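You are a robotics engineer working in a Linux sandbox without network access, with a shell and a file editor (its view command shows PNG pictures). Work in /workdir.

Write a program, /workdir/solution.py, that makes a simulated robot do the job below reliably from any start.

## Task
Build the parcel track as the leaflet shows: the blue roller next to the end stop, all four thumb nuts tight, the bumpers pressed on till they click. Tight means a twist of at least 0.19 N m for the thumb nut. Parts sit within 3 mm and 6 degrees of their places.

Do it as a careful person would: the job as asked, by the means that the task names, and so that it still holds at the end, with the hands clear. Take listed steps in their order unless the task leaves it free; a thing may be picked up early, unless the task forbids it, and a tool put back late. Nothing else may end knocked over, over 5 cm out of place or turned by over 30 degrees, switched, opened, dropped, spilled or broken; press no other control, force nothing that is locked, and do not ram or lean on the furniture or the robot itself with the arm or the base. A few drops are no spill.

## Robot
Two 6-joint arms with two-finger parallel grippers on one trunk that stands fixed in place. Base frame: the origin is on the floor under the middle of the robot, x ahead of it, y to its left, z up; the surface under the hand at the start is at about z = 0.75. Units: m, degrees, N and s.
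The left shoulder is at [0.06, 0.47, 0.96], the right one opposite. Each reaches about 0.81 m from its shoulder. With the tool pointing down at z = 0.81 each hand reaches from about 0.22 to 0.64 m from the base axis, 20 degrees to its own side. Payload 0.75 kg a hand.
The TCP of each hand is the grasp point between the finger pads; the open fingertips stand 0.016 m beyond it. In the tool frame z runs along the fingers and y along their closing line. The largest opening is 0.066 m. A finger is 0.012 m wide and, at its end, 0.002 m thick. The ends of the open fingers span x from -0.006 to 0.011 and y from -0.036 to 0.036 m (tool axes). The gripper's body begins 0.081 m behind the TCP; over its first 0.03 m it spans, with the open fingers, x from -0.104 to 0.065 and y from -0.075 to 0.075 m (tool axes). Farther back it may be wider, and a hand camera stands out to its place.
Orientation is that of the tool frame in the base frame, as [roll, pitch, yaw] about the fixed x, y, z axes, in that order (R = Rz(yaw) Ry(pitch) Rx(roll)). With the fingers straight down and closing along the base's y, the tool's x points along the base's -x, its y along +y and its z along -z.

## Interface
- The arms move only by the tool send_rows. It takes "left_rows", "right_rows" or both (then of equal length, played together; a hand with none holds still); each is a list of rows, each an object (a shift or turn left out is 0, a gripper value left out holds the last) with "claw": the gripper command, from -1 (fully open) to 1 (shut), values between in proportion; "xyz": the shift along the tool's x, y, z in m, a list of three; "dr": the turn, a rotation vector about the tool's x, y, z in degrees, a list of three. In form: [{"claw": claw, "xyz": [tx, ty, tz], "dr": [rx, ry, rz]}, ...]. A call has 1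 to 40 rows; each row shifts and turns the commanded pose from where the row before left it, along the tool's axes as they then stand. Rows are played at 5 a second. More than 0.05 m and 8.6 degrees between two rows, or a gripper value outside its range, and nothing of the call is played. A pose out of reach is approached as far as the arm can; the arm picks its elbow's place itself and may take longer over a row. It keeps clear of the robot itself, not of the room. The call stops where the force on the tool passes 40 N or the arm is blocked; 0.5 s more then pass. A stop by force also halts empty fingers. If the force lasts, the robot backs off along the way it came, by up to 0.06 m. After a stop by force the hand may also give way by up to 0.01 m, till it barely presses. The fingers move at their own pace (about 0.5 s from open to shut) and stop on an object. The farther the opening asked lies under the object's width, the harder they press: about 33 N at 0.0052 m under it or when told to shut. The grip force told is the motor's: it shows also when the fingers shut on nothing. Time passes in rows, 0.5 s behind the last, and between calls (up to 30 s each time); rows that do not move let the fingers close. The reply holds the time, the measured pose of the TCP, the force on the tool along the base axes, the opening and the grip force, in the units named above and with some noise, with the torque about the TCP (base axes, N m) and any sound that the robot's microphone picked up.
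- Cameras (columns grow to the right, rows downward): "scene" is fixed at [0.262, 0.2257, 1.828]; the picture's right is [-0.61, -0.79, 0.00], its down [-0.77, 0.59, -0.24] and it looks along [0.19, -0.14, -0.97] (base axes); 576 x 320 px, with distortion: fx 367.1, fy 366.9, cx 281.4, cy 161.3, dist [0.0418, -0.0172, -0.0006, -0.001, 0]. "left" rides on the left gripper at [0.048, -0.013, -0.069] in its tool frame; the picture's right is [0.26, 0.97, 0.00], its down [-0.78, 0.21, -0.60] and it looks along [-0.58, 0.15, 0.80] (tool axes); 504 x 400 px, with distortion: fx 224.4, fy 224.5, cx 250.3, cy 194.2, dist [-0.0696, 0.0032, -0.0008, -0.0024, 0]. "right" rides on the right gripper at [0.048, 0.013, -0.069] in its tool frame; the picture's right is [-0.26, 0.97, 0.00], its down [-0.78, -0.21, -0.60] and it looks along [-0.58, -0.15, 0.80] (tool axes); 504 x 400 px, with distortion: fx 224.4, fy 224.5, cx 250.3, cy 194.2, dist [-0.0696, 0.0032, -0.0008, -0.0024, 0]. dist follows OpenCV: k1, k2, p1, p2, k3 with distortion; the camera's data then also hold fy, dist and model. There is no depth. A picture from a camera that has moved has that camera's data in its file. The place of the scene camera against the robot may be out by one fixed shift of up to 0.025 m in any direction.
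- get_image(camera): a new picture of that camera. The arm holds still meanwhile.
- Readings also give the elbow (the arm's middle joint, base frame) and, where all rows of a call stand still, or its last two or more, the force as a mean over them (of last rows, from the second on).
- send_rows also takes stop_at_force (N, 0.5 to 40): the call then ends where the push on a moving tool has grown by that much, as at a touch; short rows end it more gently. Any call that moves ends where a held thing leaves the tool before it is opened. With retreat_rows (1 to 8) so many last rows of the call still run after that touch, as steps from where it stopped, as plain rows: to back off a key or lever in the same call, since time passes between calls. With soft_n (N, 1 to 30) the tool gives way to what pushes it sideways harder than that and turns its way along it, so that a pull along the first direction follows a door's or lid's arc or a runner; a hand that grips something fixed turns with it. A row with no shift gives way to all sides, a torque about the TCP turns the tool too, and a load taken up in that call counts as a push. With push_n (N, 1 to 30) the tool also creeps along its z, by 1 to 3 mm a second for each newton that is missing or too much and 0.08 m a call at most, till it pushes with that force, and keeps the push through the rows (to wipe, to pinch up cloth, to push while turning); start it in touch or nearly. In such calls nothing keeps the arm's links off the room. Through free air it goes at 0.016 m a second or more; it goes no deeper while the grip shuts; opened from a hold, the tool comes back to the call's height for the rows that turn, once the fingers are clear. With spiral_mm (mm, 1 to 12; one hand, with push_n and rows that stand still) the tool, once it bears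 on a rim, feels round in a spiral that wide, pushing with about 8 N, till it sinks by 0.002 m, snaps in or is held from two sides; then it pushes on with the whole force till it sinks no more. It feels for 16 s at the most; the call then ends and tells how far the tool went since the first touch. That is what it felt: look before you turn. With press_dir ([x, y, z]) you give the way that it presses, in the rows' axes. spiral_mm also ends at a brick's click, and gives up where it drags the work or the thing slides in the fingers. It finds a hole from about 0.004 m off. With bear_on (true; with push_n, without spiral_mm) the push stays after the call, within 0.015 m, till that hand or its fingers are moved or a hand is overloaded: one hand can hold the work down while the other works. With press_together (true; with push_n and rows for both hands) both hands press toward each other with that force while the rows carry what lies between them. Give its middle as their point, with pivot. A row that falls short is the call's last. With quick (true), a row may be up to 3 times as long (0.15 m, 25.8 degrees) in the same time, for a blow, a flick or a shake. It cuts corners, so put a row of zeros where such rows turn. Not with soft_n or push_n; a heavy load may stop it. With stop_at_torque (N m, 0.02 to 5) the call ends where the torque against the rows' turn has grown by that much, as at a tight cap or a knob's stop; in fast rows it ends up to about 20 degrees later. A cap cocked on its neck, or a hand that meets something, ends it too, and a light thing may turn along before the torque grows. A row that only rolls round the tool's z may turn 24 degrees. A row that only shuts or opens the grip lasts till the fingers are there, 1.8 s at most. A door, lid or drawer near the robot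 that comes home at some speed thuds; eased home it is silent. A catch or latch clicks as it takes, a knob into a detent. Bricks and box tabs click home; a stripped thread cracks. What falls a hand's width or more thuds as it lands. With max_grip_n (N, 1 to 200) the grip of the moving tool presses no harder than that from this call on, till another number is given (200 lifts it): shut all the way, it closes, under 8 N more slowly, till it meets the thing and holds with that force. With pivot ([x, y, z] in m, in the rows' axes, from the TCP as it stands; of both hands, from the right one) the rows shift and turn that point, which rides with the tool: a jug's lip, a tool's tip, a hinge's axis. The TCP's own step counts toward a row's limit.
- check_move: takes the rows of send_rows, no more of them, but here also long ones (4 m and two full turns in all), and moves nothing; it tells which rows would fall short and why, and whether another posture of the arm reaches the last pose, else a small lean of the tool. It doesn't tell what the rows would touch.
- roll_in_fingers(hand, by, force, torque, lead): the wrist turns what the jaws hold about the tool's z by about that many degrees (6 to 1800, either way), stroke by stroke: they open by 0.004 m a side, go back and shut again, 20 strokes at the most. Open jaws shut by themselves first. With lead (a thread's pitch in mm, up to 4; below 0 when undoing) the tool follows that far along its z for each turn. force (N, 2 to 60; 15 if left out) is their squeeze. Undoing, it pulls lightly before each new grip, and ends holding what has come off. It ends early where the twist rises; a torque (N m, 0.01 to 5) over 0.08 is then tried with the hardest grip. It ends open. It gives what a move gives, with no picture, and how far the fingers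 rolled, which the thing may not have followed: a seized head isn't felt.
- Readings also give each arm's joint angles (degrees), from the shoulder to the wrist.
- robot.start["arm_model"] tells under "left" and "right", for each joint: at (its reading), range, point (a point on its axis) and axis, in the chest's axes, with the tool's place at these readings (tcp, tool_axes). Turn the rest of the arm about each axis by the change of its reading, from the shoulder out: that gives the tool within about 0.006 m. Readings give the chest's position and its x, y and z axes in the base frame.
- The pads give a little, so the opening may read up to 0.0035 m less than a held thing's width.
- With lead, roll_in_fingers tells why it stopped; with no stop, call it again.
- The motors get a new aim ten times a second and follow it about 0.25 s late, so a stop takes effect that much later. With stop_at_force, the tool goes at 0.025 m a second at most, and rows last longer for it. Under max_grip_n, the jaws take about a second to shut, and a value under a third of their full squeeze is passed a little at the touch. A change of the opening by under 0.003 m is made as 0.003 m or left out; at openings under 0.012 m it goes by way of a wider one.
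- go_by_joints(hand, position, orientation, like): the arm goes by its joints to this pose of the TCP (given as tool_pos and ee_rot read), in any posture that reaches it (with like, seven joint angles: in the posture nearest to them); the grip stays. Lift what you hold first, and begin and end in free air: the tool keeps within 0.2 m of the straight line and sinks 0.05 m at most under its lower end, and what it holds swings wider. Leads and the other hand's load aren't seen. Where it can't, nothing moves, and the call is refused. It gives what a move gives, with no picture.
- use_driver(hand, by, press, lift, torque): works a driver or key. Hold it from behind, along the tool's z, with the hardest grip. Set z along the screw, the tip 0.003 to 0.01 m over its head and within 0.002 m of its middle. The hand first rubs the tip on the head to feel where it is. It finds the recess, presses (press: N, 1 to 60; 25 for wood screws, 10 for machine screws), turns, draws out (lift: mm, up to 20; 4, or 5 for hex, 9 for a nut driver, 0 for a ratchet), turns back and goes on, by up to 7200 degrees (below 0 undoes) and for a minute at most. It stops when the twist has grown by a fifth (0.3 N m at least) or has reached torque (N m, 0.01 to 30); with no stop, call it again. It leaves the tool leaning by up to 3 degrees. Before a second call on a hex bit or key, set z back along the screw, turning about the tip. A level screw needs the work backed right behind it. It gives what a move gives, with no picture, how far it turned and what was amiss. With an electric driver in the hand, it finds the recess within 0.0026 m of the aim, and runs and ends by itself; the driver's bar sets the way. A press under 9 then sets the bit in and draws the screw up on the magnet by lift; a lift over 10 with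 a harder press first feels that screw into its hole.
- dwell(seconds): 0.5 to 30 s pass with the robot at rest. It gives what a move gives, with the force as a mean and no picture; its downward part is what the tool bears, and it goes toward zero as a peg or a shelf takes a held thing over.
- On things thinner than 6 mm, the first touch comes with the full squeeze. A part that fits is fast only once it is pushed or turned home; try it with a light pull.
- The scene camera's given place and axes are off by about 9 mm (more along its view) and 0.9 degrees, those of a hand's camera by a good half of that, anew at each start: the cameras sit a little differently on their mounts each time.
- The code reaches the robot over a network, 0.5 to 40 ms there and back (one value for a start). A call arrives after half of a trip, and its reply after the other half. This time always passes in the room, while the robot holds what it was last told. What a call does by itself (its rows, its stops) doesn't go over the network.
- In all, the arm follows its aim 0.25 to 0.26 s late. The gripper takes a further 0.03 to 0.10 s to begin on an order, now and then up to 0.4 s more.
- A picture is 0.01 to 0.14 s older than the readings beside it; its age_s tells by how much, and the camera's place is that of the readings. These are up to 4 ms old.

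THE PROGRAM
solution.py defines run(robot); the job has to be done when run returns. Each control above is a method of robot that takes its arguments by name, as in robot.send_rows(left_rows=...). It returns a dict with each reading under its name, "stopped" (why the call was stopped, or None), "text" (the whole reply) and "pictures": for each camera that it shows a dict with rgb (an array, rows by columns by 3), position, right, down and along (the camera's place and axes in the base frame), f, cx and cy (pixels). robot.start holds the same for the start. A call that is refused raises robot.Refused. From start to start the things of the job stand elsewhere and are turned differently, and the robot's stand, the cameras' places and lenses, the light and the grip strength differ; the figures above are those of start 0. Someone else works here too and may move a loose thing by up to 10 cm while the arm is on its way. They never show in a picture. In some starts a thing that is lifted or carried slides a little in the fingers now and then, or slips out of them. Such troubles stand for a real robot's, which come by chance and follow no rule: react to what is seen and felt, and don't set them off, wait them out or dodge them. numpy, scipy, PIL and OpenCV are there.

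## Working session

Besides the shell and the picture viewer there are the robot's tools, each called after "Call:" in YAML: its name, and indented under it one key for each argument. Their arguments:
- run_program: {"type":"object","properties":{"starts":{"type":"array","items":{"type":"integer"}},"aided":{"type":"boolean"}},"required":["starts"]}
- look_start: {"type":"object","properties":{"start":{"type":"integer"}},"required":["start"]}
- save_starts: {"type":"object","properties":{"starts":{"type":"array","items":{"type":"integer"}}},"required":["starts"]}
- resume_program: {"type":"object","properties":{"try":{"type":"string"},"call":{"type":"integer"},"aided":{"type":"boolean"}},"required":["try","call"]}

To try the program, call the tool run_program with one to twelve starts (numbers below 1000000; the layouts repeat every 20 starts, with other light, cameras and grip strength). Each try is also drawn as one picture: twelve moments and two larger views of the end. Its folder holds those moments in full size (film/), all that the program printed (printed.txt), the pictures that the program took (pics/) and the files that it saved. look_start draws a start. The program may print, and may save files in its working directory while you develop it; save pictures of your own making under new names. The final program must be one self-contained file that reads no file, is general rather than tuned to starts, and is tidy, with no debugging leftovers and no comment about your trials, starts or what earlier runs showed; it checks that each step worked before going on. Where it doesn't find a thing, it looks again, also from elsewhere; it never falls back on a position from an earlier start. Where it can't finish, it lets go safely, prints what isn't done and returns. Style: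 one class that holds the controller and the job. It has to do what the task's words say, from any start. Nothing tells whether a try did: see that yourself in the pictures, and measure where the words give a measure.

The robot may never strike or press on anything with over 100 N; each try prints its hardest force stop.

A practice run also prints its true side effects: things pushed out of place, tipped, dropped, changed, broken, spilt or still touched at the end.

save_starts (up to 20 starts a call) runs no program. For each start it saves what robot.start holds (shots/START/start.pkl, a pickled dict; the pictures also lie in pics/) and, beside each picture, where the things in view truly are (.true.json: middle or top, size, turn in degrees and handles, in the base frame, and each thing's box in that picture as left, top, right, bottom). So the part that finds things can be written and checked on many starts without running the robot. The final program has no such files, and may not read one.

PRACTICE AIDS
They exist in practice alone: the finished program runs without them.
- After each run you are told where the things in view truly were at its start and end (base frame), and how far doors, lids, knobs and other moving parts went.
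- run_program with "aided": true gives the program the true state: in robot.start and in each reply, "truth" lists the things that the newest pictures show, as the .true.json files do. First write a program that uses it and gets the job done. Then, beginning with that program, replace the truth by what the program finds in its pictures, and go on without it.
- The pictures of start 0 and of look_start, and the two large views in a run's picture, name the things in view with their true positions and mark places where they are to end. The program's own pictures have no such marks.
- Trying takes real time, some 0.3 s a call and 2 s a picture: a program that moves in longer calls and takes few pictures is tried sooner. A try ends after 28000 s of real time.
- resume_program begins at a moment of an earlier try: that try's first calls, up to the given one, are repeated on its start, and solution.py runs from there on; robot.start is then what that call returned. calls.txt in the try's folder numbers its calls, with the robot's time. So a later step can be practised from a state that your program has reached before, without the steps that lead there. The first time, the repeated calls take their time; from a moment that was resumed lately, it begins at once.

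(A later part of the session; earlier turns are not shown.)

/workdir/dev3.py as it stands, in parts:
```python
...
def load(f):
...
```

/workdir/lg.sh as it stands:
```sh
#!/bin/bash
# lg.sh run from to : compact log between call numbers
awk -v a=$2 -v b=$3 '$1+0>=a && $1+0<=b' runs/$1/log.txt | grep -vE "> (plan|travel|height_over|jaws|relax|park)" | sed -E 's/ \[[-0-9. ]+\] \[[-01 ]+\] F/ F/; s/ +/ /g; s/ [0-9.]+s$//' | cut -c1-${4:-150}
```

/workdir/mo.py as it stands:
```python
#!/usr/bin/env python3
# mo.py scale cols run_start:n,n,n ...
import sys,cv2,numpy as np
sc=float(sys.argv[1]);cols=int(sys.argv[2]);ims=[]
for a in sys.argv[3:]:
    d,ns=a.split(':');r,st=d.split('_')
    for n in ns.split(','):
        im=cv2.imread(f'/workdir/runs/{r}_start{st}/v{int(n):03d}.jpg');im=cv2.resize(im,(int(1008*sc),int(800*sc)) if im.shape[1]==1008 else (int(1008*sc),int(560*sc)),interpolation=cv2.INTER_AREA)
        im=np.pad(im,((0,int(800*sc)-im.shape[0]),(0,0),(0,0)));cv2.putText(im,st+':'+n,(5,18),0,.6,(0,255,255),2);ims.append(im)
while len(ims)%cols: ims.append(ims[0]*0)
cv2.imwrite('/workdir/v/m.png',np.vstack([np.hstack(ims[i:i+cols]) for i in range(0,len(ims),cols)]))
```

```bash
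cd /workdir && python3 - <<'E'
import pickle,glob
for f in sorted(glob.glob('runs/029_start122/v*.pkl'))[140:183]:
    d=pickle.load(open(f,'rb'))
    t=[(tuple(x['centre']),x.get('tilt')) for x in d['truth'] if x['name']=='thumb nut' and x['centre'][2]<0.8]
    if t: print(f[-8:],d['eye'],t)
E
./lg.sh 029_start122 430 446 140 | grep -v frame; ./mo.py 0.5 3 029_122:145,146,147,148,149,181
```

```text
v141.pkl right [((0.58, -0.3, 0.767), 0), ((0.58, -0.362, 0.767), 0), ((0.505, -0.3, 0.767), 0), ((0.489, -0.384, 0.767), 0)]
v142.pkl left [((0.58, -0.3, 0.767), 0), ((0.58, -0.362, 0.767), 0), ((0.505, -0.3, 0.767), 0), ((0.489, -0.384, 0.767), 0)]
v143.pkl right [((0.58, -0.3, 0.767), 0), ((0.58, -0.362, 0.767), 0), ((0.505, -0.3, 0.767), 0), ((0.489, -0.384, 0.767), 0)]
v144.pkl left [((0.58, -0.3, 0.767), 0), ((0.58, -0.362, 0.767), 0), ((0.505, -0.3, 0.767), 0), ((0.489, -0.384, 0.767), 0)]
v145.pkl right [((0.58, -0.3, 0.767), 0), ((0.58, -0.362, 0.767), 0), ((0.505, -0.3, 0.767), 0), ((0.489, -0.384, 0.767), 0)]
v146.pkl right [((0.58, -0.3, 0.767), 0), ((0.58, -0.362, 0.767), 0), ((0.489, -0.384, 0.767), 0)]
v147.pkl right [((0.58, -0.3, 0.767), 0), ((0.58, -0.362, 0.767), 0), ((0.489, -0.384, 0.767), 0)]
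v148.pkl right [((0.58, -0.3, 0.767), 0), ((0.58, -0.362, 0.767), 0), ((0.489, -0.384, 0.767), 0)]
v149.pkl right [((0.58, -0.3, 0.767), 0), ((0.58, -0.362, 0.767), 0), ((0.489, -0.384, 0.767), 0)]
v150.pkl right [((0.58, -0.3, 0.767), 0), ((0.58, -0.362, 0.767), 0), ((0.489, -0.384, 0.767), 0)]
v151.pkl right [((0.58, -0.3, 0.767), 0), ((0.58, -0.362, 0.767), 0), ((0.489, -0.384, 0.767), 0)]
v152.pkl right [((0.58, -0.3, 0.767), 0), ((0.58, -0.362, 0.767), 0), ((0.489, -0.384, 0.767), 0)]
v153.pkl right [((0.58, -0.3, 0.767), 0), ((0.58, -0.362, 0.767), 0), ((0.489, -0.384, 0.767), 0)]
v154.pkl right [((0.58, -0.3, 0.767), 0), ((0.58, -0.362, 0.767), 0), ((0.489, -0.384, 0.767), 0)]
v155.pkl right [((0.58, -0.3, 0.767), 0), ((0.58, -0.362, 0.767), 0), ((0.489, -0.384, 0.767), 0)]
v156.pkl right [((0.58, -0.3, 0.767), 0), ((0.58, -0.362, 0.767), 0), ((0.489, -0.384, 0.767), 0)]
v157.pkl right [((0.58, -0.3, 0.767), 0), ((0.58, -0.362, 0.767), 0), ((0.489, -0.384, 0.767), 0)]
v158.pkl right [((0.58, -0.3, 0.767), 0), ((0.58, -0.362, 0.767), 0), ((0.489, -0.384, 0.767), 0)]
v159.pkl right [((0.58, -0.3, 0.767), 0), ((0.58, -0.362, 0.767), 0), ((0.489, -0.384, 0.767), 0)]
v160.pkl right [((0.58, -0.3, 0.767), 0), ((0.58, -0.362, 0.767), 0), ((0.489, -0.384, 0.767), 0)]
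v161.pkl right [((0.58, -0.3, 0.767), 0), ((0.58, -0.362, 0.767), 0), ((0.489, -0.384, 0.767), 0)]
v162.pkl right [((0.58, -0.3, 0.767), 0), ((0.58, -0.362, 0.767), 0), ((0.489, -0.384, 0.767), 0)]
v163.pkl right [((0.58, -0.3, 0.767), 0), ((0.58, -0.362, 0.767), 0), ((0.489, -0.384, 0.767), 0)]
v164.pkl right [((0.58, -0.3, 0.767), 0), ((0.58, -0.362, 0.767), 0), ((0.489, -0.384, 0.767), 0)]
v165.pkl right [((0.58, -0.3, 0.767), 0), ((0.58, -0.362, 0.767), 0), ((0.489, -0.384, 0.767), 0)]
v166.pkl right [((0.58, -0.3, 0.767), 0), ((0.58, -0.362, 0.767), 0), ((0.489, -0.384, 0.767), 0)]
v167.pkl right [((0.58, -0.3, 0.767), 0), ((0.58, -0.362, 0.767), 0), ((0.489, -0.384, 0.767), 0)]
v168.pkl right [((0.58, -0.3, 0.767), 0), ((0.58, -0.362, 0.767), 0), ((0.489, -0.384, 0.767), 0)]
v169.pkl right [((0.58, -0.3, 0.767), 0), ((0.58, -0.362, 0.767), 0), ((0.489, -0.384, 0.767), 0)]
v170.pkl right [((0.58, -0.3, 0.767), 0), ((0.58, -0.362, 0.767), 0), ((0.489, -0.384, 0.767), 0)]
v171.pkl right [((0.58, -0.3, 0.767), 0), ((0.58, -0.362, 0.767), 0), ((0.489, -0.384, 0.767), 0)]
v172.pkl right [((0.58, -0.3, 0.767), 0), ((0.58, -0.362, 0.767), 0), ((0.489, -0.384, 0.767), 0)]
v173.pkl right [((0.58, -0.3, 0.767), 0), ((0.58, -0.362, 0.767), 0), ((0.489, -0.384, 0.767), 0)]
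v174.pkl right [((0.58, -0.3, 0.767), 0), ((0.58, -0.362, 0.767), 0), ((0.489, -0.384, 0.767), 0)]
v175.pkl right [((0.58, -0.3, 0.767), 0), ((0.58, -0.362, 0.767), 0), ((0.489, -0.384, 0.767), 0)]
v176.pkl right [((0.58, -0.3, 0.767), 0), ((0.58, -0.362, 0.767), 0), ((0.489, -0.384, 0.767), 0)]
v177.pkl right [((0.58, -0.3, 0.767), 0), ((0.58, -0.362, 0.767), 0), ((0.489, -0.384, 0.767), 0)]
v178.pkl right [((0.58, -0.3, 0.767), 0), ((0.58, -0.362, 0.767), 0), ((0.489, -0.384, 0.767), 0)]
v179.pkl right [((0.58, -0.3, 0.767), 0), ((0.58, -0.362, 0.767), 0), ((0.49, -0.384, 0.767), 0)]
v180.pkl right [((0.58, -0.3, 0.767), 0), ((0.581, -0.362, 0.767), 0), ((0.49, -0.384, 0.767), 0)]
v181.pkl right [((0.492, -0.289, 0.767), 180), ((0.581, -0.362, 0.767), 0), ((0.49, -0.384, 0.767), 0)]
v182.pkl right [((0.492, -0.289, 0.767), 180), ((0.581, -0.362, 0.767), 0), ((0.49, -0.384, 0.767), 0)]
v183.pkl right [((0.492, -0.289, 0.767), 180), ((0.581, -0.362, 0.767), 0), ((0.49, -0.384, 0.767), 0)]
430 852 drive l 25 [-0.0 -0.9 -0.3|0.2 0.0 -0.1] F [5.2, 2.2, 0.0]
430 852 DONE guide 2 {'centre': [0.534, -0.041, 0.811], 'yaw': -90.0, 'tilt': 0, 'foot_top_z': [0.804, 0.818]}
430 852 CHECKPOINT 10
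430 852 STEP 11 nut [ 0.076 -0.115 0.023] 0
430 852 > fit_nut nut 3
430 852 > spanner nut 3
430 852 spanner right lean 40.0 [-0.0039 0. 0.0118] 2.446879015951027 [-297.5 -367.5] [-312.5 -357.5]
430 852 > take right nut 3
430 852 > pick right nut 3
430 852 > seize right nut 3
431 858 drive r 21 [-1.9 0.5 -0.5|0.2 0.1 0.1] F [0.8, 0.1, 2.6]
432 858 v145 r nut 3 ok 0.79 88 [0.2 -0.5 0.5|-0.0 -0.0 0.0] far 1.1 [-4.4 -0.7 0. ]
432 858 > grip right nut 3
433 860 drive r 2 [-2.0 -0.4 -0.4|0.1 0.5 -0.2] F [-4.0, -1.1, 2.9]
434 860 drive r 1 [0.1 0.5 0.1|0.0 0.2 -0.2] F [-5.9, -0.2, 3.2]
435 862 drive r 5 [-0.6 -0.1 0.2|-0.1 0.3 0.2] F [-5.0, -0.8, 3.3]
436 863 op 0.025 29.8 F [-2.2, 0.3, 2.2] [0.02, 0.08, 0.1] at [ 0.5018 -0.3041 0.7795]
437 865 drive r 4 [-0.9 -0.1 -2.1|-0.1 0.3 -0.0] F [4.6, 0.5, -4.7]
437 865 > start_nut right nut 3
437 865 > line_up right nut 3 0.0095
438 871 drive r 23 [-1.6 1.6 1.3|-0.0 -0.2 0.3] F [-9.4, -4.5, 1.0]
439 871 v146 r nut 3 ok 0.67 82 [0.0 -0.1 0.2|0.6 -0.4 0.0] far 0.4 [-3.2 -1.3 -0.8]
440 872 drive r 1 [0.1 -0.2 3.0|0.0 -0.3 0.0] F [-13.8, -5.3, 0.1]
441 874 drive r 3 [4.5 1.3 7.7|0.4 -1.2 -0.1] F [-4.1, -1.2, 1.7]
442 875 drive r 2 [0.7 0.4 2.8|0.1 -0.1 0.1] F [16.7, 6.7, -2.8]
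443 876 drive r 1 [1.8 0.4 3.7|0.3 -0.3 -0.2] F [11.0, 3.0, -2.5]
444 877 drive r 1 [0.9 -0.4 0.9|0.2 -0.2 -0.3] F [17.5, 6.4, -3.2]
445 877 v147 r nut 3 ok 0.56 73 [-0.1 -0.1 0.0|0.1 -0.1 0.0] far 0.3 [-3.1 -0.7 -1. ]
446 878 drive r 1 [0.7 -0.2 1.4|0.0 -0.3 0.2] F [-7.8, -3.4, 2.2]
```

View /workdir/v/m.png

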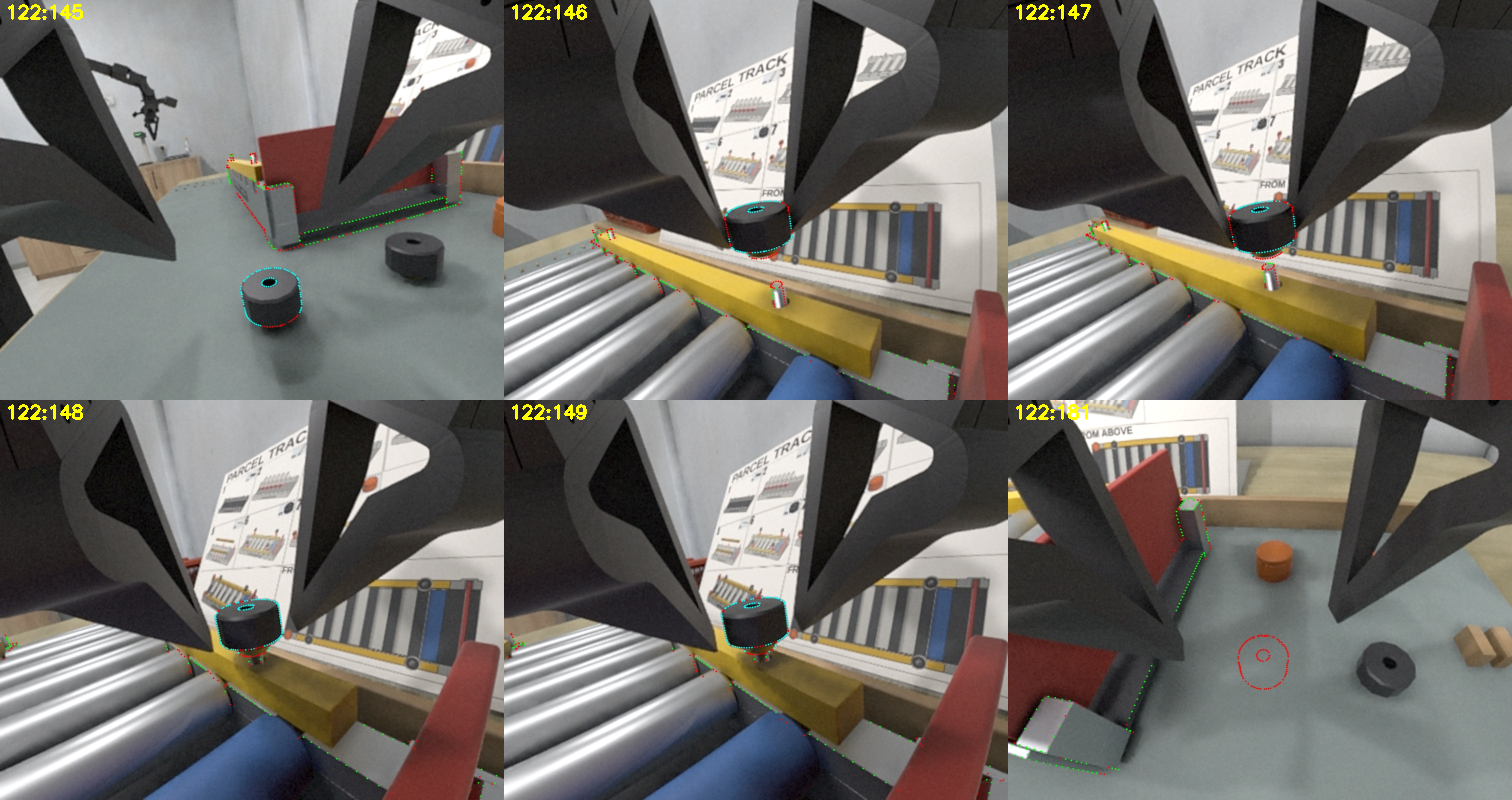

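```bash
cd /workdir && cat > t90.py <<'E'
import pickle,glob,sys,numpy as np,os
from multiprocessing import Pool
def one(d):
    out=[];prev={}
    fs=sorted(glob.glob(d+'/v*.pkl'))
    if len(fs)<60: return d,len(fs),out
    known={}
    for f in fs:
        try: p=pickle.load(open(f,'rb'))
        except Exception: continue
        if not p.get('truth'): continue
        held=p['state'].get('held',{})
        for t in p['truth']:
            n=t['name']
            if n not in('steel roller','brake roller','side guide','thumb nut','entry bumper','end stop'): continue
            c=np.array(t['centre']);L=known.setdefault(n,[])
            low=c[2]<{'end stop':0.795}.get(n,0.776)
            if low and not any(np.linalg.norm(c-k)<0.015 for k in L):
                L.append(c)
                if int(f[-7:-4])>16 and not any(held.values()): out.append((f[-8:-4],n,tuple(c),t.get('tilt'),t.get('yaw')))
    return d,len(fs),out
ds=[d for d in sorted(glob.glob('runs/0*_start*')) if int(d[5:8])>=14]
with Pool(2) as P:
    for d,n,out in P.imap(one,ds):
        if n>=60: print(d[5:],n,[(a,b,tuple(float(x) for x in c),t) for a,b,c,t,y in out])
E
OMP_NUM_THREADS=1 timeout 550 python3 t90.py | cut -c1-260
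```

```text
019_start20 173 [('v109', 'thumb nut', (0.387, -0.098, 0.767), 0), ('v151', 'thumb nut', (0.318, 0.022, 0.767), 0), ('v165', 'entry bumper', (0.351, -0.018, 0.769), 0)]
019_start22 70 []
019_start33 69 []
021_start41 91 []
021_start42 98 [('v097', 'end stop', (0.617, -0.277, 0.779), 85)]
021_start44 86 []
021_start45 157 [('v119', 'thumb nut', (0.386, -0.108, 0.767), 0), ('v136', 'thumb nut', (0.363, -0.026, 0.767), 0), ('v152', 'entry bumper', (0.471, -0.026, 0.769), 0)]
021_start48 150 [('v102', 'thumb nut', (0.37, -0.079, 0.767), 0), ('v120', 'thumb nut', (0.288, 0.046, 0.767), 0), ('v136', 'entry bumper', (0.349, 0.002, 0.769), 0), ('v144', 'entry bumper', (0.284, 0.04, 0.769), 0)]
021_start50 84 []
021_start53 71 []
021_start55 100 []
021_start56 103 [('v074', 'thumb nut', (0.383, -0.2, 0.767), 0)]
024_start41 245 [('v197', 'thumb nut', (0.356, -0.127, 0.767), 0), ('v213', 'thumb nut', (0.356, -0.008, 0.767), 0), ('v229', 'entry bumper', (0.375, -0.091, 0.769), 0), ('v239', 'entry bumper', (0.313, 0.032, 0.769), 0)]
024_start53 232 [('v185', 'thumb nut', (0.405, -0.1, 0.767), 0), ('v202', 'thumb nut', (0.364, -0.021, 0.767), 0), ('v218', 'entry bumper', (0.47, 0.023, 0.769), 0), ('v226', 'entry bumper', (0.367, 0.062, 0.769), 0)]
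024_start56 266 [('v199', 'thumb nut', (0.432, -0.203, 0.767), 0), ('v218', 'thumb nut', (0.421, -0.056, 0.767), 0), ('v236', 'thumb nut', (0.316, 0.02, 0.767), 0), ('v252', 'entry bumper', (0.359, 0.061, 0.769), 0), ('v260', 'entry bumper', (0.319, 0.06, 0.76
024_start62 206 [('v158', 'thumb nut', (0.364, -0.079, 0.767), 0), ('v176', 'thumb nut', (0.406, -0.038, 0.767), 0), ('v192', 'entry bumper', (0.428, -0.076, 0.769), 0), ('v200', 'entry bumper', (0.386, 0.042, 0.769), 0)]
024_start64 313 [('v266', 'thumb nut', (0.367, -0.07, 0.767), 0), ('v283', 'thumb nut', (0.285, 0.012, 0.767), 0), ('v299', 'entry bumper', (0.284, 0.011, 0.769), 0)]
024_start65 232 [('v184', 'thumb nut', (0.425, -0.11, 0.767), 0), ('v202', 'thumb nut', (0.363, -0.028, 0.767), 0), ('v218', 'entry bumper', (0.468, -0.028, 0.769), 0), ('v226', 'entry bumper', (0.402, 0.048, 0.769), 0)]
024_start66 239 [('v193', 'thumb nut', (0.368, -0.019, 0.767), 0), ('v209', 'thumb nut', (0.304, 0.019, 0.767), 0), ('v225', 'entry bumper', (0.306, 0.06, 0.769), 0), ('v233', 'entry bumper', (0.306, 0.019, 0.769), 0)]
024_start67 290 [('v243', 'thumb nut', (0.318, -0.043, 0.767), 0), ('v260', 'thumb nut', (0.278, 0.001, 0.767), 0), ('v276', 'entry bumper', (0.277, 0.038, 0.769), 0)]
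024_start70 232 [('v186', 'thumb nut', (0.277, 0.021, 0.767), 0), ('v202', 'thumb nut', (0.298, 0.022, 0.767), 0), ('v218', 'entry bumper', (0.298, 0.022, 0.769), 0), ('v226', 'entry bumper', (0.277, 0.021, 0.769), 0)]
024_start75 234 [('v162', 'thumb nut', (0.429, -0.095, 0.767), 0), ('v178', 'thumb nut', (0.334, 0.296, 0.013), 88), ('v179', 'thumb nut', (0.359, 0.337, 0.013), 88)]
024_start78 166 []
024_start83 316 [('v306', 'end stop', (0.517, -0.459, 0.773), 101)]
025_start100 257 [('v186', 'thumb nut', (0.389, -0.101, 0.767), 0), ('v215', 'thumb nut', (0.348, 0.022, 0.767), 0), ('v237', 'entry bumper', (0.57, -0.234, 0.769), 0), ('v239', 'entry bumper', (0.411, 0.02, 0.769), 0), ('v251', 'entry bumper', (0.348, 0.019, 
025_start108 135 []
025_start109 264 [('v195', 'thumb nut', (0.339, -0.109, 0.767), 0), ('v222', 'thumb nut', (0.297, 0.012, 0.767), 0), ('v223', 'thumb nut', (0.33, -0.056, 0.767), 0), ('v250', 'entry bumper', (0.296, 0.01, 0.769), 0)]
025_start111 310 [('v213', 'thumb nut', (0.398, -0.119, 0.767), 0), ('v269', 'thumb nut', (0.398, -0.079, 0.767), 0), ('v296', 'entry bumper', (0.419, -0.079, 0.769), 0), ('v304', 'entry bumper', (0.4, 0.001, 0.769), 0)]
025_start112 288 [('v165', 'thumb nut', (0.291, -0.119, 0.767), 0), ('v192', 'thumb nut', (0.269, 0.039, 0.767), 0), ('v216', 'entry bumper', (0.27, 0.04, 0.769), 0)]
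025_start114 241 [('v179', 'thumb nut', (0.297, -0.101, 0.767), 0), ('v203', 'thumb nut', (0.298, -0.023, 0.767), 0), ('v227', 'entry bumper', (0.298, -0.023, 0.769), 0)]
025_start117 241 [('v179', 'thumb nut', (0.297, -0.022, 0.767), 0), ('v203', 'thumb nut', (0.297, 0.019, 0.767), 0), ('v227', 'entry bumper', (0.297, 0.018, 0.769), 0)]
025_start119 147 []
025_start133 334 [('v262', 'thumb nut', (0.398, -0.101, 0.767), 0), ('v296', 'thumb nut', (0.399, -0.018, 0.767), 0), ('v320', 'entry bumper', (0.483, -0.017, 0.769), 0), ('v328', 'entry bumper', (0.398, 0.062, 0.769), 0)]
025_start75 322 [('v130', 'thumb nut', (0.401, 0.099, 0.767), 0), ('v250', 'thumb nut', (0.398, -0.101, 0.767), 0), ('v284', 'thumb nut', (0.398, 0.022, 0.767), 0), ('v308', 'entry bumper', (0.483, -0.018, 0.769), 0), ('v316', 'entry bumper', (0.4, 0.061, 0.76
025_start78 242 [('v171', 'thumb nut', (0.299, -0.06, 0.767), 0), ('v193', 'thumb nut', (0.506, -0.217, 0.767), 0), ('v199', 'thumb nut', (0.298, 0.018, 0.767), 0), ('v224', 'entry bumper', (0.298, 0.019, 0.769), 0)]
025_start83 285 [('v173', 'thumb nut', (0.438, -0.375, 0.767), 0), ('v196', 'thumb nut', (0.368, -0.129, 0.767), 0), ('v244', 'thumb nut', (0.407, -0.048, 0.767), 0), ('v271', 'entry bumper', (0.408, -0.088, 0.769), 0), ('v279', 'entry bumper', (0.368, -0.01, 
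029_start108 283 [('v202', 'thumb nut', (0.338, -0.119, 0.767), 0), ('v232', 'thumb nut', (0.359, -0.001, 0.767), 0), ('v256', 'entry bumper', (0.38, -0.039, 0.769), 0), ('v276', 'entry bumper', (0.359, 0.0, 0.769), 0)]
029_start119 239 [('v175', 'thumb nut', (0.358, -0.059, 0.767), 0), ('v199', 'thumb nut', (0.319, 0.023, 0.767), 0), ('v223', 'entry bumper', (0.36, -0.019, 0.769), 0), ('v232', 'entry bumper', (0.316, 0.019, 0.769), 0)]
029_start121 284 [('v200', 'thumb nut', (0.346, -0.131, 0.767), 0), ('v243', 'thumb nut', (0.368, -0.09, 0.767), 0), ('v268', 'entry bumper', (0.411, -0.092, 0.769), 0), ('v277', 'entry bumper', (0.37, -0.011, 0.769), 0)]
029_start122 408 [('v181', 'thumb nut', (0.492, -0.289, 0.767), 180), ('v208', 'thumb nut', (0.397, -0.119, 0.767), 0), ('v303', 'thumb nut', (0.397, -0.08, 0.767), 180), ('v320', 'thumb nut', (0.459, -0.038, 0.767), 180)]
029_start124 233 [('v167', 'thumb nut', (0.359, -0.108, 0.767), 0), ('v193', 'thumb nut', (0.339, 0.01, 0.767), 0), ('v217', 'entry bumper', (0.339, 0.01, 0.769), 0)]
029_start125 297 [('v215', 'thumb nut', (0.395, -0.111, 0.767), 0), ('v257', 'thumb nut', (0.398, -0.032, 0.767), 0), ('v281', 'entry bumper', (0.482, -0.03, 0.769), 0), ('v290', 'entry bumper', (0.397, 0.051, 0.769), 0)]
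029_start126 236 [('v172', 'thumb nut', (0.296, -0.061, 0.767), 0), ('v196', 'thumb nut', (0.297, 0.02, 0.767), 0), ('v220', 'entry bumper', (0.296, 0.059, 0.769), 0), ('v229', 'entry bumper', (0.297, 0.02, 0.769), 0)]
029_start127 229 [('v162', 'thumb nut', (0.289, -0.121, 0.767), 0), ('v188', 'thumb nut', (0.27, 0.04, 0.767), 0), ('v213', 'entry bumper', (0.288, 0.001, 0.769), 0), ('v222', 'entry bumper', (0.268, 0.04, 0.769), 0)]
029_start128 239 [('v169', 'thumb nut', (0.337, -0.121, 0.767), 0), ('v198', 'thumb nut', (0.361, -0.001, 0.767), 0), ('v223', 'entry bumper', (0.38, -0.039, 0.769), 0), ('v232', 'entry bumper', (0.359, 0.0, 0.769), 0)]
029_start130 243 [('v179', 'thumb nut', (0.289, 0.02, 0.767), 0), ('v227', 'entry bumper', (0.287, 0.017, 0.769), 0), ('v236', 'entry bumper', (0.266, 0.02, 0.769), 0)]
029_start135 352 [('v134', 'thumb nut', (0.419, 0.102, 0.767), 0)]
029_start136 263 [('v192', 'thumb nut', (0.392, -0.1, 0.767), 0), ('v221', 'thumb nut', (0.347, 0.019, 0.767), 0), ('v245', 'entry bumper', (0.388, 0.017, 0.769), 0), ('v256', 'entry bumper', (0.347, 0.017, 0.769), 0)]
```

```bash
cd /workdir && cat src/a_geom.py src/c_vision.py
```

```text
import itertools

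import cv2
import numpy as np
from scipy.linalg import block_diag
from scipy.spatial import ConvexHull
from scipy.spatial.transform import Rotation

EX, EY, EZ = np.eye(3)


# ---------------------------------------------------------------- rigid motions

def cheapest(option):
    return option[0]


def unit(v):
    return np.asarray(v, float) / np.linalg.norm(v)


def turn(axis, degrees):
    return Rotation.from_rotvec(unit(axis) * np.radians(degrees)).as_matrix()


def pose(position=(0, 0, 0), rotation=None):
    T = np.eye(4)
    T[:3, 3] = position
    if rotation is not None:
        T[:3, :3] = rotation
    return T


def inverse(T):
    return pose(-T[:3, :3].T @ T[:3, 3], T[:3, :3].T)


def carry(T, points):
    return np.asarray(points, float) @ T[:3, :3].T + T[:3, 3]


def rotvec(R):
    return Rotation.from_matrix(R).as_rotvec()


def motion(twist, centre=(0, 0, 0)):
    """The motion that turns by twist[3:] (rad) about centre and then shifts by twist[:3]."""
    R = Rotation.from_rotvec(twist[3:]).as_matrix()
    return pose(twist[:3] + np.asarray(centre) - R @ np.asarray(centre), R)


def difference(A, B):
    """The twist about B's origin that takes pose B to pose A."""
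    return np.r_[A[:3, 3] - B[:3, 3], rotvec(A[:3, :3] @ B[:3, :3].T)]


def lever(arm):
    """Maps a twist about one point to the same twist about a point that lies arm away."""
    L = np.eye(6)
    L[:3, 3:] = np.cross(np.eye(3), arm).T
    return L


def raised(T, height):
    return pose((0, 0, height)) @ T


def beside(attempt):
    """Small level shifts that wind outward from no shift at all."""
    return 0.0006 * np.sqrt(attempt) * np.array([np.cos(2.4 * attempt), np.sin(2.4 * attempt)])


def spread(mm, degrees, axes=np.eye(3)):
    """Covariance of a twist from its standard deviations along and about the given axes."""
    C = np.zeros((6, 6))
    C[:3, :3] = axes @ np.diag((np.ones(3) * mm / 1000) ** 2) @ axes.T
    C[3:, 3:] = axes @ np.diag(np.radians(np.ones(3) * degrees) ** 2) @ axes.T
    return C


# ---------------------------------------------------------------- shapes

def polyhedron(corners, paint, edges=True, step=0.003):
    """A convex solid: its planes, and points with directions along its edges."""
    corners = np.asarray(corners, float)
    planes = np.unique(np.round(ConvexHull(corners).equations, 7) + 0.0, axis=0)
    on = np.abs(corners @ planes[:, :3].T + planes[:, 3]) < 1e-6
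    points, tangents = [np.zeros((0, 3))], [np.zeros((0, 3))]
    for i, j in itertools.combinations(range(len(corners)), 2):
        if edges and (on[i] & on[j]).sum() >= 2:
            span = corners[j] - corners[i]
            n = max(1, round(np.linalg.norm(span) / step))
            points.append(corners[i] + np.outer((np.arange(n) + 0.5) / n, span))
            tangents.append(np.tile(unit(span), (n, 1)))
    return dict(planes=planes, tube=None, paint=paint, points=np.vstack(points), tangents=np.vstack(tangents),
                hull=corners)


def box(xs, ys, zs, paint, **options):
    return polyhedron(list(itertools.product(xs, ys, zs)), paint, **options)


def cylinder(a, b, radius, paint, rims=(0, 1), sides=True, step=0.003):
    """A round solid from a to b. Its side outline depends on the view and is made in outline()."""
    a, b = np.asarray(a, float), np.asarray(b, float)
    axis = unit(b - a)
    u = unit(np.cross(axis, EX if abs(axis[0]) < 0.9 else EY))
    angles = np.linspace(0, 2 * np.pi, max(14, round(2 * np.pi * radius / step)), endpoint=False)
    ring = np.outer(np.cos(angles), u) + np.outer(np.sin(angles), np.cross(axis, u))
    n = max(2, round(np.linalg.norm(b - a) / step)) if sides else 0
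    return dict(planes=np.array([np.r_[-axis, axis @ a], np.r_[axis, -axis @ b]]), tube=(a, axis, radius),
                paint=paint, spine=a + np.outer((np.arange(n) + 0.5) / max(n, 1), b - a),
                points=np.vstack([np.zeros((0, 3))] + [(a, b)[k] + radius * ring for k in rims]),
                tangents=np.vstack([np.zeros((0, 3))] + [np.cross(axis, ring) for _ in rims]),
                hull=np.vstack([a + 1.03 * radius * ring, b + 1.03 * radius * ring]))


def skin(solids, step):
    """Points all over the surfaces of some solids."""
    points = []
    for s in solids:
        for a, b, c in s["hull"][ConvexHull(s["hull"]).simplices]:
            n = int(max(np.linalg.norm(b - a), np.linalg.norm(c - a)) / step) + 2
            u, v = (w.reshape(-1, 1) for w in np.meshgrid(*[np.linspace(0, 1, n)] * 2))
            points.append(a + u * (b - a + v * (c - b)))
    points = np.vstack(points)
    points = points[np.unique(np.round(points / step), axis=0, return_index=True)[1]]
    return np.vstack([points] + [s["hull"] for s in solids])


def gap(solids, points):
    """Roughly the least distance from any of the points to some flat-faced solids."""
    return min((points @ s["planes"][:, :3].T + s["planes"][:, 3]).max(1).min() for s in solids)


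def outline(solids, eye):
    """Points and directions of all edges that may show from eye (in the solids' own frame)."""
    points, tangents = [s["points"] for s in solids], [s["tangents"] for s in solids]
    for s in solids:
        if s["tube"] is not None and len(s["spine"]):
            a, axis, radius = s["tube"]
            out = eye - a - axis * ((eye - a) @ axis)
            cosine = min(1.0, radius / np.linalg.norm(out))
            for side in (-1, 1):
                offset = cosine * unit(out) + side * np.sqrt(1 - cosine ** 2) * np.cross(axis, unit(out))
                points.append(s["spine"] + radius * offset)
                tangents.append(np.tile(axis, (len(s["spine"]), 1)))
    return np.vstack(points), np.vstack(tangents)


def cast(things, eye, rays):
    """Distance, expected colour and shininess of what each ray meets first among things = [(solids, pose)]."""
    depth, shiny = np.full(len(rays), np.inf), np.zeros(len(rays), bool)
    colour = np.full((len(rays), 3), np.nan)
    for solids, T in things:
        o, v = carry(inverse(T), eye), rays @ T[:3, :3]
        for s in solids:
            slope, gap = v @ s["planes"][:, :3].T, s["planes"][:, :3] @ o + s["planes"][:, 3]
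            t = -gap / np.where(np.abs(slope) < 1e-12, 1e-12, slope)
            entries = np.where(slope <= -1e-12, t, -np.inf)
            near, far = entries.max(1), np.where(slope > -1e-12, t, np.inf).min(1)
            side = np.zeros(len(rays), bool)
            if s["tube"] is not None:
                a, axis, radius = s["tube"]
                w, f = o - a - axis * ((o - a) @ axis), v - np.outer(v @ axis, axis)
                A, B = (f * f).sum(1) + 1e-12, f @ w
                root = B * B - A * (w @ w - radius ** 2)
                first = (-B - np.sqrt(np.abs(root))) / A
                side = first > near
                near = np.maximum(near, first)
                far = np.where(root > 0, np.minimum(far, (-B + np.sqrt(np.abs(root))) / A), -np.inf)
            hit = np.flatnonzero((near < far) & (near > 0) & (near < depth))
            if not len(hit):
                continue
            normal = s["planes"][entries[hit].argmax(1), :3]
            if s["tube"] is not None:
                normal = np.where(side[hit, None], (w + f[hit] * near[hit, None]) / radius, normal)
            top, flank = np.array(PAINT[s["paint"]], float)
            depth[hit], shiny[hit] = near[hit], s["paint"] == "chrome"
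            colour[hit] = flank + np.maximum(normal @ T[2, :3], 0)[:, None] ** 2 * (top - flank)
            if s["paint"] == "chrome":
                colour[hit] += 230 * ((normal * f[hit]).sum(1) / np.sqrt(A[hit]))[:, None] ** 12
    return depth, colour, shiny


# ---------------------------------------------------------------- pictures

def make_view(picture):
    """A picture with its lens, its given pose and its brightness-normalised colour gradients."""
    u, _, v = np.linalg.svd(np.array([picture["right"], picture["down"], picture["along"]], float).T)
    rgb = np.asarray(picture["rgb"], np.float32)
    light = cv2.GaussianBlur(rgb.mean(2), (0, 0), 3.0)[..., None] + 0.12 * rgb.mean()
    fine, coarse = ([cv2.Sobel(cv2.GaussianBlur(rgb, (0, 0), blur), cv2.CV_32F, *d, ksize=3, scale=gain / 8) / light
                     for d in ((1, 0), (0, 1))] for blur, gain in ((0.8, 1), (3.0, 1.5)))
    return dict(rgb=rgb, fine=fine, coarse=coarse, given=pose(picture["position"], u @ v),
                focal=np.array([picture["f"], picture.get("fy", picture["f"])], float),
                centre=np.array([picture["cx"], picture["cy"]], float),
                dist=np.array(picture.get("dist", [0] * 5), float))


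def project(view, Q):
    """Pixels of points given in the camera's frame; points far outside the view land far outside the picture."""
    k1, k2, p1, p2, k3 = view["dist"].tolist()
    z = np.maximum(Q[..., 2], 1e-4)
    x, y = Q[..., 0] / z, Q[..., 1] / z
    r2 = np.minimum(x * x + y * y, 2.6)
    k = 1 + r2 * (k1 + r2 * (k2 + r2 * k3)) + np.clip(2 * (p1 * y + p2 * x), -0.05, 0.05)
    bent = np.stack([x * k + p2 * r2, y * k + p1 * r2], -1)
    return bent * view["focal"] + view["centre"]


def sight(view, pixels):
    """Unit rays in the camera's frame through the given pixels."""
    pixels = np.asarray(pixels, float)
    Q = np.concatenate([(pixels - view["centre"]) / view["focal"], np.ones(pixels.shape[:-1] + (1,))], -1)
    for _ in range(12):
        Q[..., :2] += (pixels - project(view, Q)) / view["focal"]
    return Q / np.linalg.norm(Q, axis=-1, keepdims=True)


def sample(image, pixels):
    pixels = np.clip(pixels, -9, 2000).astype(np.float32)
    return cv2.remap(image, pixels[..., 0], pixels[..., 1], cv2.INTER_LINEAR)


def within(view, pixels, margin=3):
    size = np.array(view["rgb"].shape[1::-1])
    return ((pixels > margin) & (pixels < size - 1 - margin)).all(-1)


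def expected_edges(view, camera, targets, others, limit=700):
    """Edge points of the targets that should show, with their normals in the picture and their colour steps."""
    eye, to_camera = camera[:3, 3], inverse(camera)
    found = [(outline(solids, carry(inverse(T), eye)), T) for solids, T in targets]
    P = np.vstack([carry(T, o[0]) for o, T in found])
    along = np.vstack([o[1] @ T[:3, :3].T for o, T in found])
    uv = project(view, carry(to_camera, P))
    tangent = project(view, carry(to_camera, P + 1e-4 * along)) - uv
    length = np.linalg.norm(tangent, axis=1)
    distance = np.linalg.norm(P - eye, axis=1)
    keep = within(view, uv) & (length * distance > 0.2e-4 * view["focal"][0])
    if len(uv):
        keep &= sample(view["blind"], uv[None])[0] == 0
    P, uv, distance = P[keep], uv[keep], distance[keep]
    normal = tangent[keep] @ [[0, 1], [-1, 0]] / length[keep, None]
    keep = cast(targets + others, eye, (P - eye) / distance[:, None])[0] > distance - 0.0008
    P, uv, normal = P[keep], uv[keep], normal[keep]
    rays = sight(view, np.vstack([uv + 1.2 * normal, uv - 1.2 * normal])) @ camera[:3, :3].T
    _, colour, shiny = cast(targets + others, eye, rays)
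    vague = np.split(shiny | np.isnan(colour[:, 0]), 2)
    (ahead, behind), either = np.split(colour, 2), np.logical_xor(*vague)
    step = (ahead - behind) / (0.5 * (ahead + behind).mean(1, keepdims=True) + 12)
    either &= ~(np.linalg.norm(step, axis=1) > 1.0)
    step[either] = 0.3
    size = np.nan_to_num(np.linalg.norm(step, axis=1))
    keep = np.flatnonzero((size > 0.3) & ~np.logical_and(*vague))
    cells = np.c_[np.round(uv[keep] / 2.5), np.round(normal[keep] * 1.4)]
    keep = keep[np.sort(np.unique(cells, axis=0, return_index=True)[1])]
    keep = keep[np.linspace(0, len(keep) - 1, min(limit, len(keep))).astype(int)]
    return dict(P=P[keep], normal=normal[keep], step=step[keep] / size[keep, None], either=either[keep])


def response(view, edges, pixels, scale="fine"):
    """How strongly each edge's colour step, or any step where that is not known, shows at pixels (edges by
    candidates by 2), and how strongly it shows along the edge instead of across it."""
    du, dv = (sample(g, pixels) for g in view[scale])
    nu, nv = edges["normal"].astype(np.float32).T[:, :, None, None]
    value, skew = (np.where(edges["either"][:, None], 0.8 * np.sqrt(np.einsum("nkc,nkc->nk", g, g)),
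                            np.einsum("nkc,nc->nk", g, edges["step"].astype(np.float32)))
                   for g in (du * nu + dv * nv, dv * nu - du * nv))
    return value * (sample(view["blind"], pixels) == 0), np.abs(skew)


def pixel_jacobian(view, camera, P, centre):
    to_camera = inverse(camera)
    uv = project(view, carry(to_camera, P))
    moves = [np.tile(e, (len(P), 1)) for e in np.eye(3)] + [np.cross(e, P - centre) for e in np.eye(3)]
    return uv, np.stack([(project(view, carry(to_camera, P + 1e-5 * m)) - uv) / 1e-5 for m in moves], -1)


def align(view, camera, targets, others, centre, prior, tries=1500):
    """Move the targets as one body about centre till their edges lie on those of the picture.

    Returns the twist, the information that the picture gives on it, the share of the expected edges
    that were found, the same for those that mark the ends of its length, and their number."""
    rng = np.random.default_rng(0)
    values, vectors = np.linalg.eigh(prior)
    root = vectors * np.sqrt(np.maximum(values, 0))
    nothing = dict(twist=np.zeros(6), information=np.zeros((6, 6)), share=0.0, ends=0.0, count=0)

    def linear(edges, z):
        twist = root @ z
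        return pixel_jacobian(view, camera, carry(motion(twist, centre), edges["P"]), centre + twist[:3])

    def edges_at(z):
        """The edges to expect; those that alone pin down some direction count for more."""
        M = motion(root @ z, centre)
        edges = expected_edges(view, camera, [(s, M @ T) for s, T in targets], others)
        edges["P"] = carry(inverse(M), edges["P"])
        J = np.einsum("nd,ndk->nk", edges["normal"], linear(edges, z)[1]) @ root
        leverage = (J @ np.linalg.inv(J.T @ J + 0.25 * len(J) * np.eye(6) + 1e-9 * np.eye(6)) * J).sum(1)
        edges["worth"] = 0.4 + 0.6 * np.minimum(leverage * len(J) / (leverage.sum() + 1e-9), 4)
        return edges

    def refine(edges, z, windows):
        for window in windows:
            uv, J = linear(edges, z)
            J = np.einsum("nd,ndk->nk", edges["normal"], J) @ root
            offsets = np.arange(-window - 1, window + 1.01, 0.5)
            value, skew = response(view, edges, uv[:, None] + offsets[None, :, None] * edges["normal"][:, None])
            before, middle, after = value[:, :-2], value[:, 1:-1], value[:, 2:]
            peak = (middle >= before) & (middle > after) & (middle > 0.025 + 1.2 * skew[:, 1:-1])
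            merit = peak * np.sqrt(np.clip(middle, 0, 0.3)) * np.exp(-0.5 * (offsets[1:-1] / (0.7 * window)) ** 2)
            rows, k = np.arange(len(uv)), merit.argmax(1)
            a, b, c = before[rows, k], middle[rows, k], after[rows, k]
            miss = offsets[k + 1] + 0.25 * np.clip((a - c) / np.minimum(a - 2 * b + c, -1e-9), -1, 1)
            trust = (merit[rows, k] > 0) * np.clip(b / 0.1, 0, 1)
            dz = np.zeros(6)
            for _ in range(4):
                left = miss - J @ dz
                weight = trust / (1 + (left / (0.25 * window)) ** 2) ** 2
                H = (J.T * weight) @ J / (0.4 * window) ** 2
                dz = np.linalg.solve(H + np.eye(6), (J.T * weight) @ miss / (0.4 * window) ** 2 - z)
            z = z + dz
        return z, weight, (trust > 0) & (np.abs(miss - J @ dz) < 1.0)

    edges = edges_at(np.zeros(6))
    if len(edges["P"]) < 8:
        return nothing
    few = {k: v[::1 + len(v) // 260] for k, v in edges.items()}
    J = linear(few, np.zeros(6))[1] @ root
    wander = np.sqrt((J ** 2).sum((1, 2)).mean())
    guesses = [np.zeros(6)]
    if wander > 1.5:
        Q = carry(inverse(camera), few["P"]).astype(np.float32)
        moves = (np.array([lever(arm)[:3] for arm in few["P"] - centre]) @ root).astype(np.float32)
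        moves = np.einsum("dc,ndk->nkc", camera[:3, :3].astype(np.float32), moves)
        pool = np.vstack([np.zeros(6), 1.3 * rng.standard_normal((tries, 6))])
        for reach, narrowing in ((1, 0.35), (0.35, 0.18), (0.18, 0.08), (0.08, 0.04), (0, None)):
            if narrowing and reach * wander < 1:
                continue
            value, skew = response(view, few, project(view, Q[:, None] + pool.astype(np.float32) @ moves),
                                   "coarse" if reach * wander > 4 else "fine")
            score = few["worth"] @ np.clip(value - 0.7 * skew, -0.02, 0.1) / 0.1 - (pool ** 2).sum(1)
            best = pool[np.argsort(-score)[:40]]
            if narrowing:
                pool = np.vstack([best, np.repeat(best, tries // 40, 0)
                                  + narrowing * rng.standard_normal((tries // 40 * 40, 6))])
        for z in best:
            if len(guesses) < 6 and all(np.sqrt(((J @ (z - g)) ** 2).sum(1).mean()) > 2 for g in guesses):
                guesses.append(z)
    fits = [refine(few, z, (5, 4, 3, 2.5, 2)) for z in guesses]
    z = max(fits, key=lambda f: f[1] @ few["worth"] - 0.5 * f[0] @ f[0])[0]
    for windows in ((3, 2.5, 2), (2, 2, 2)):
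        edges = edges_at(z)
        if len(edges["P"]) < 8:
            return nothing
        z, weight, good = refine(edges, z, windows)
    uv, J = linear(edges, z)
    J = np.einsum("nd,ndk->nk", edges["normal"], J)
    information = (J.T * weight) @ J / (0.4 ** 2 * (1 + weight.sum() / 25))
    lengthwise = np.abs(J[:, :3] @ motion(root @ z)[:3, :3] @ targets[0][1][:3, 0]) / np.linalg.norm(J[:, :3], axis=1)
    marks = lengthwise > 0.15
    return dict(twist=root @ z, information=information, share=float(np.average(good, weights=edges["worth"])),
                ends=(good & marks).sum() / max(marks.sum(), 4), count=int(good.sum()), middle=edges["P"].mean(0), pixels=uv, good=good, far=float(np.linalg.norm(z)))


def tone(colours):
    """Colours on logarithmic scales: brightness, from blue to yellow, and from green to purple."""
    r, g, b = np.moveaxis(np.log(np.asarray(colours, np.float32) + 8), -1, 0)
    return np.stack([(r + g + b) / 3, 1.13 * r - 0.28 * g - 0.85 * b, 1.13 * r - 1.98 * g + 0.85 * b], -1)


def search(view, camera, solids, height, region, yaws, cell, bench=None, cues=(1, 1, 1)):
    """Look for a thing that lies on the mat, by comparing the picture's ground plan with rendered templates.

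    region is ((x from, x to), (y from, y to)), and cues weigh brightness and hues. Once the bench's pose is known,
    only its mat counts as ground. Returns the scores and poses of the best matches."""
    eye, radius = camera[:3, 3], max(np.linalg.norm(s["hull"], axis=1).max() for s in solids) + 0.012
    xs, ys = (np.arange(a - radius, b + radius, cell) for a, b in region)
    grid = np.stack(np.meshgrid(xs, ys, [height], indexing="ij"), -1)[:, :, 0]
    pixels = project(view, carry(inverse(camera), grid))
    seen = ground = within(view, pixels) & (sample(view["blind"], pixels) == 0)
    if bench is not None:
        behind = carry(inverse(bench), eye + (grid - eye) * (eye[2] - MAT_TOP) / (eye[2] - height))
        ground = seen & inside(behind, np.add(MAT, (0.005, -0.005)))
    if ground.sum() < 500:
        return []

    def contrast(colours):
        if bench is not None:
            return tone(colours) - np.median(tone(colours)[ground], axis=0)
        return tone(colours) - tone(cv2.medianBlur(np.clip(colours, 0, 255).astype(np.uint8), 2 * round(0.05 / cell) + 1))

    def slide(image, kernel):
        return cv2.filter2D(np.float32(image), -1, np.ascontiguousarray(kernel, np.float32), borderType=cv2.BORDER_CONSTANT)

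    plan = contrast(sample(view["rgb"], pixels)) * seen[..., None] * cues
    power, middle = (plan ** 2).sum(-1), np.r_[np.mean(region, axis=1), height]
    steps = np.arange(-round(radius / cell), round(radius / cell) + 1) * cell
    patch = np.stack(np.meshgrid(steps, steps, [0], indexing="ij"), -1)[:, :, 0]
    rays = (patch + middle - eye).reshape(-1, 3)
    rays /= np.linalg.norm(rays, axis=1, keepdims=True)
    blur = max(0.6, 0.7 * np.linalg.norm(middle - eye) / view["focal"][0] / cell)
    best, angle = np.zeros(seen.shape), np.zeros(seen.shape)
    for yaw in yaws:
        colour = cast([(solids, pose(middle, turn(EZ, yaw)))], eye, rays)[1].reshape(patch.shape)
        body = np.float32(~np.isnan(colour[..., 0]))
        colour[body == 0] = PAINT["mat"][0]
        template = cv2.GaussianBlur(colour, (0, 0), blur)
        template = (contrast(template) if bench is None else tone(template) - tone(PAINT["mat"][0])) * cues
        window = cv2.dilate(body, disc(round(0.007 / cell)))
        energy = (template ** 2).sum(-1) * window
        match = sum(slide(plan[..., c], template[..., c] * window) for c in range(3))
        score = 2 * match / (slide(power, body) + slide(power * ground, window - body)
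                             + 0.5 * (slide(seen, energy) + energy.sum()) + 1e-6)
        angle[score > best] = yaw
        best = np.maximum(best, score)
    peaks = inside(grid, region) & (best > 0.25) & (best >= cv2.dilate(best, disc(3)))
    order = np.argsort(-best[peaks])[:60]
    return [(score, pose(point, turn(EZ, yaw)))
            for score, point, yaw in zip(best[peaks][order], grid[peaks][order], angle[peaks][order])]


def inside(points, region):
    return np.all([(points[..., k] >= a) & (points[..., k] <= b) for k, (a, b) in enumerate(region)], axis=0)


def silhouette(view, camera, things, margin):
    """A mask over what some things hide in a picture, grown by so many pixels."""
    mask = np.zeros(view["rgb"].shape[:2], np.uint8)
    for solids, T in things:
        for solid in solids:
            corners = carry(inverse(camera) @ T, solid["hull"])
            ahead = corners[:, 2] > 0.004
            if ahead.all() or (len(corners) > 8 and ahead.sum() > 2):
                pixels = np.clip(project(view, corners[ahead]), -9000, 9000).astype(np.int32)
                cv2.fillConvexPoly(mask, cv2.convexHull(pixels), 1)
    return cv2.dilate(mask, disc(margin))


def disc(radius):
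    return cv2.getStructuringElement(cv2.MORPH_ELLIPSE, (2 * radius + 1, 2 * radius + 1))
```

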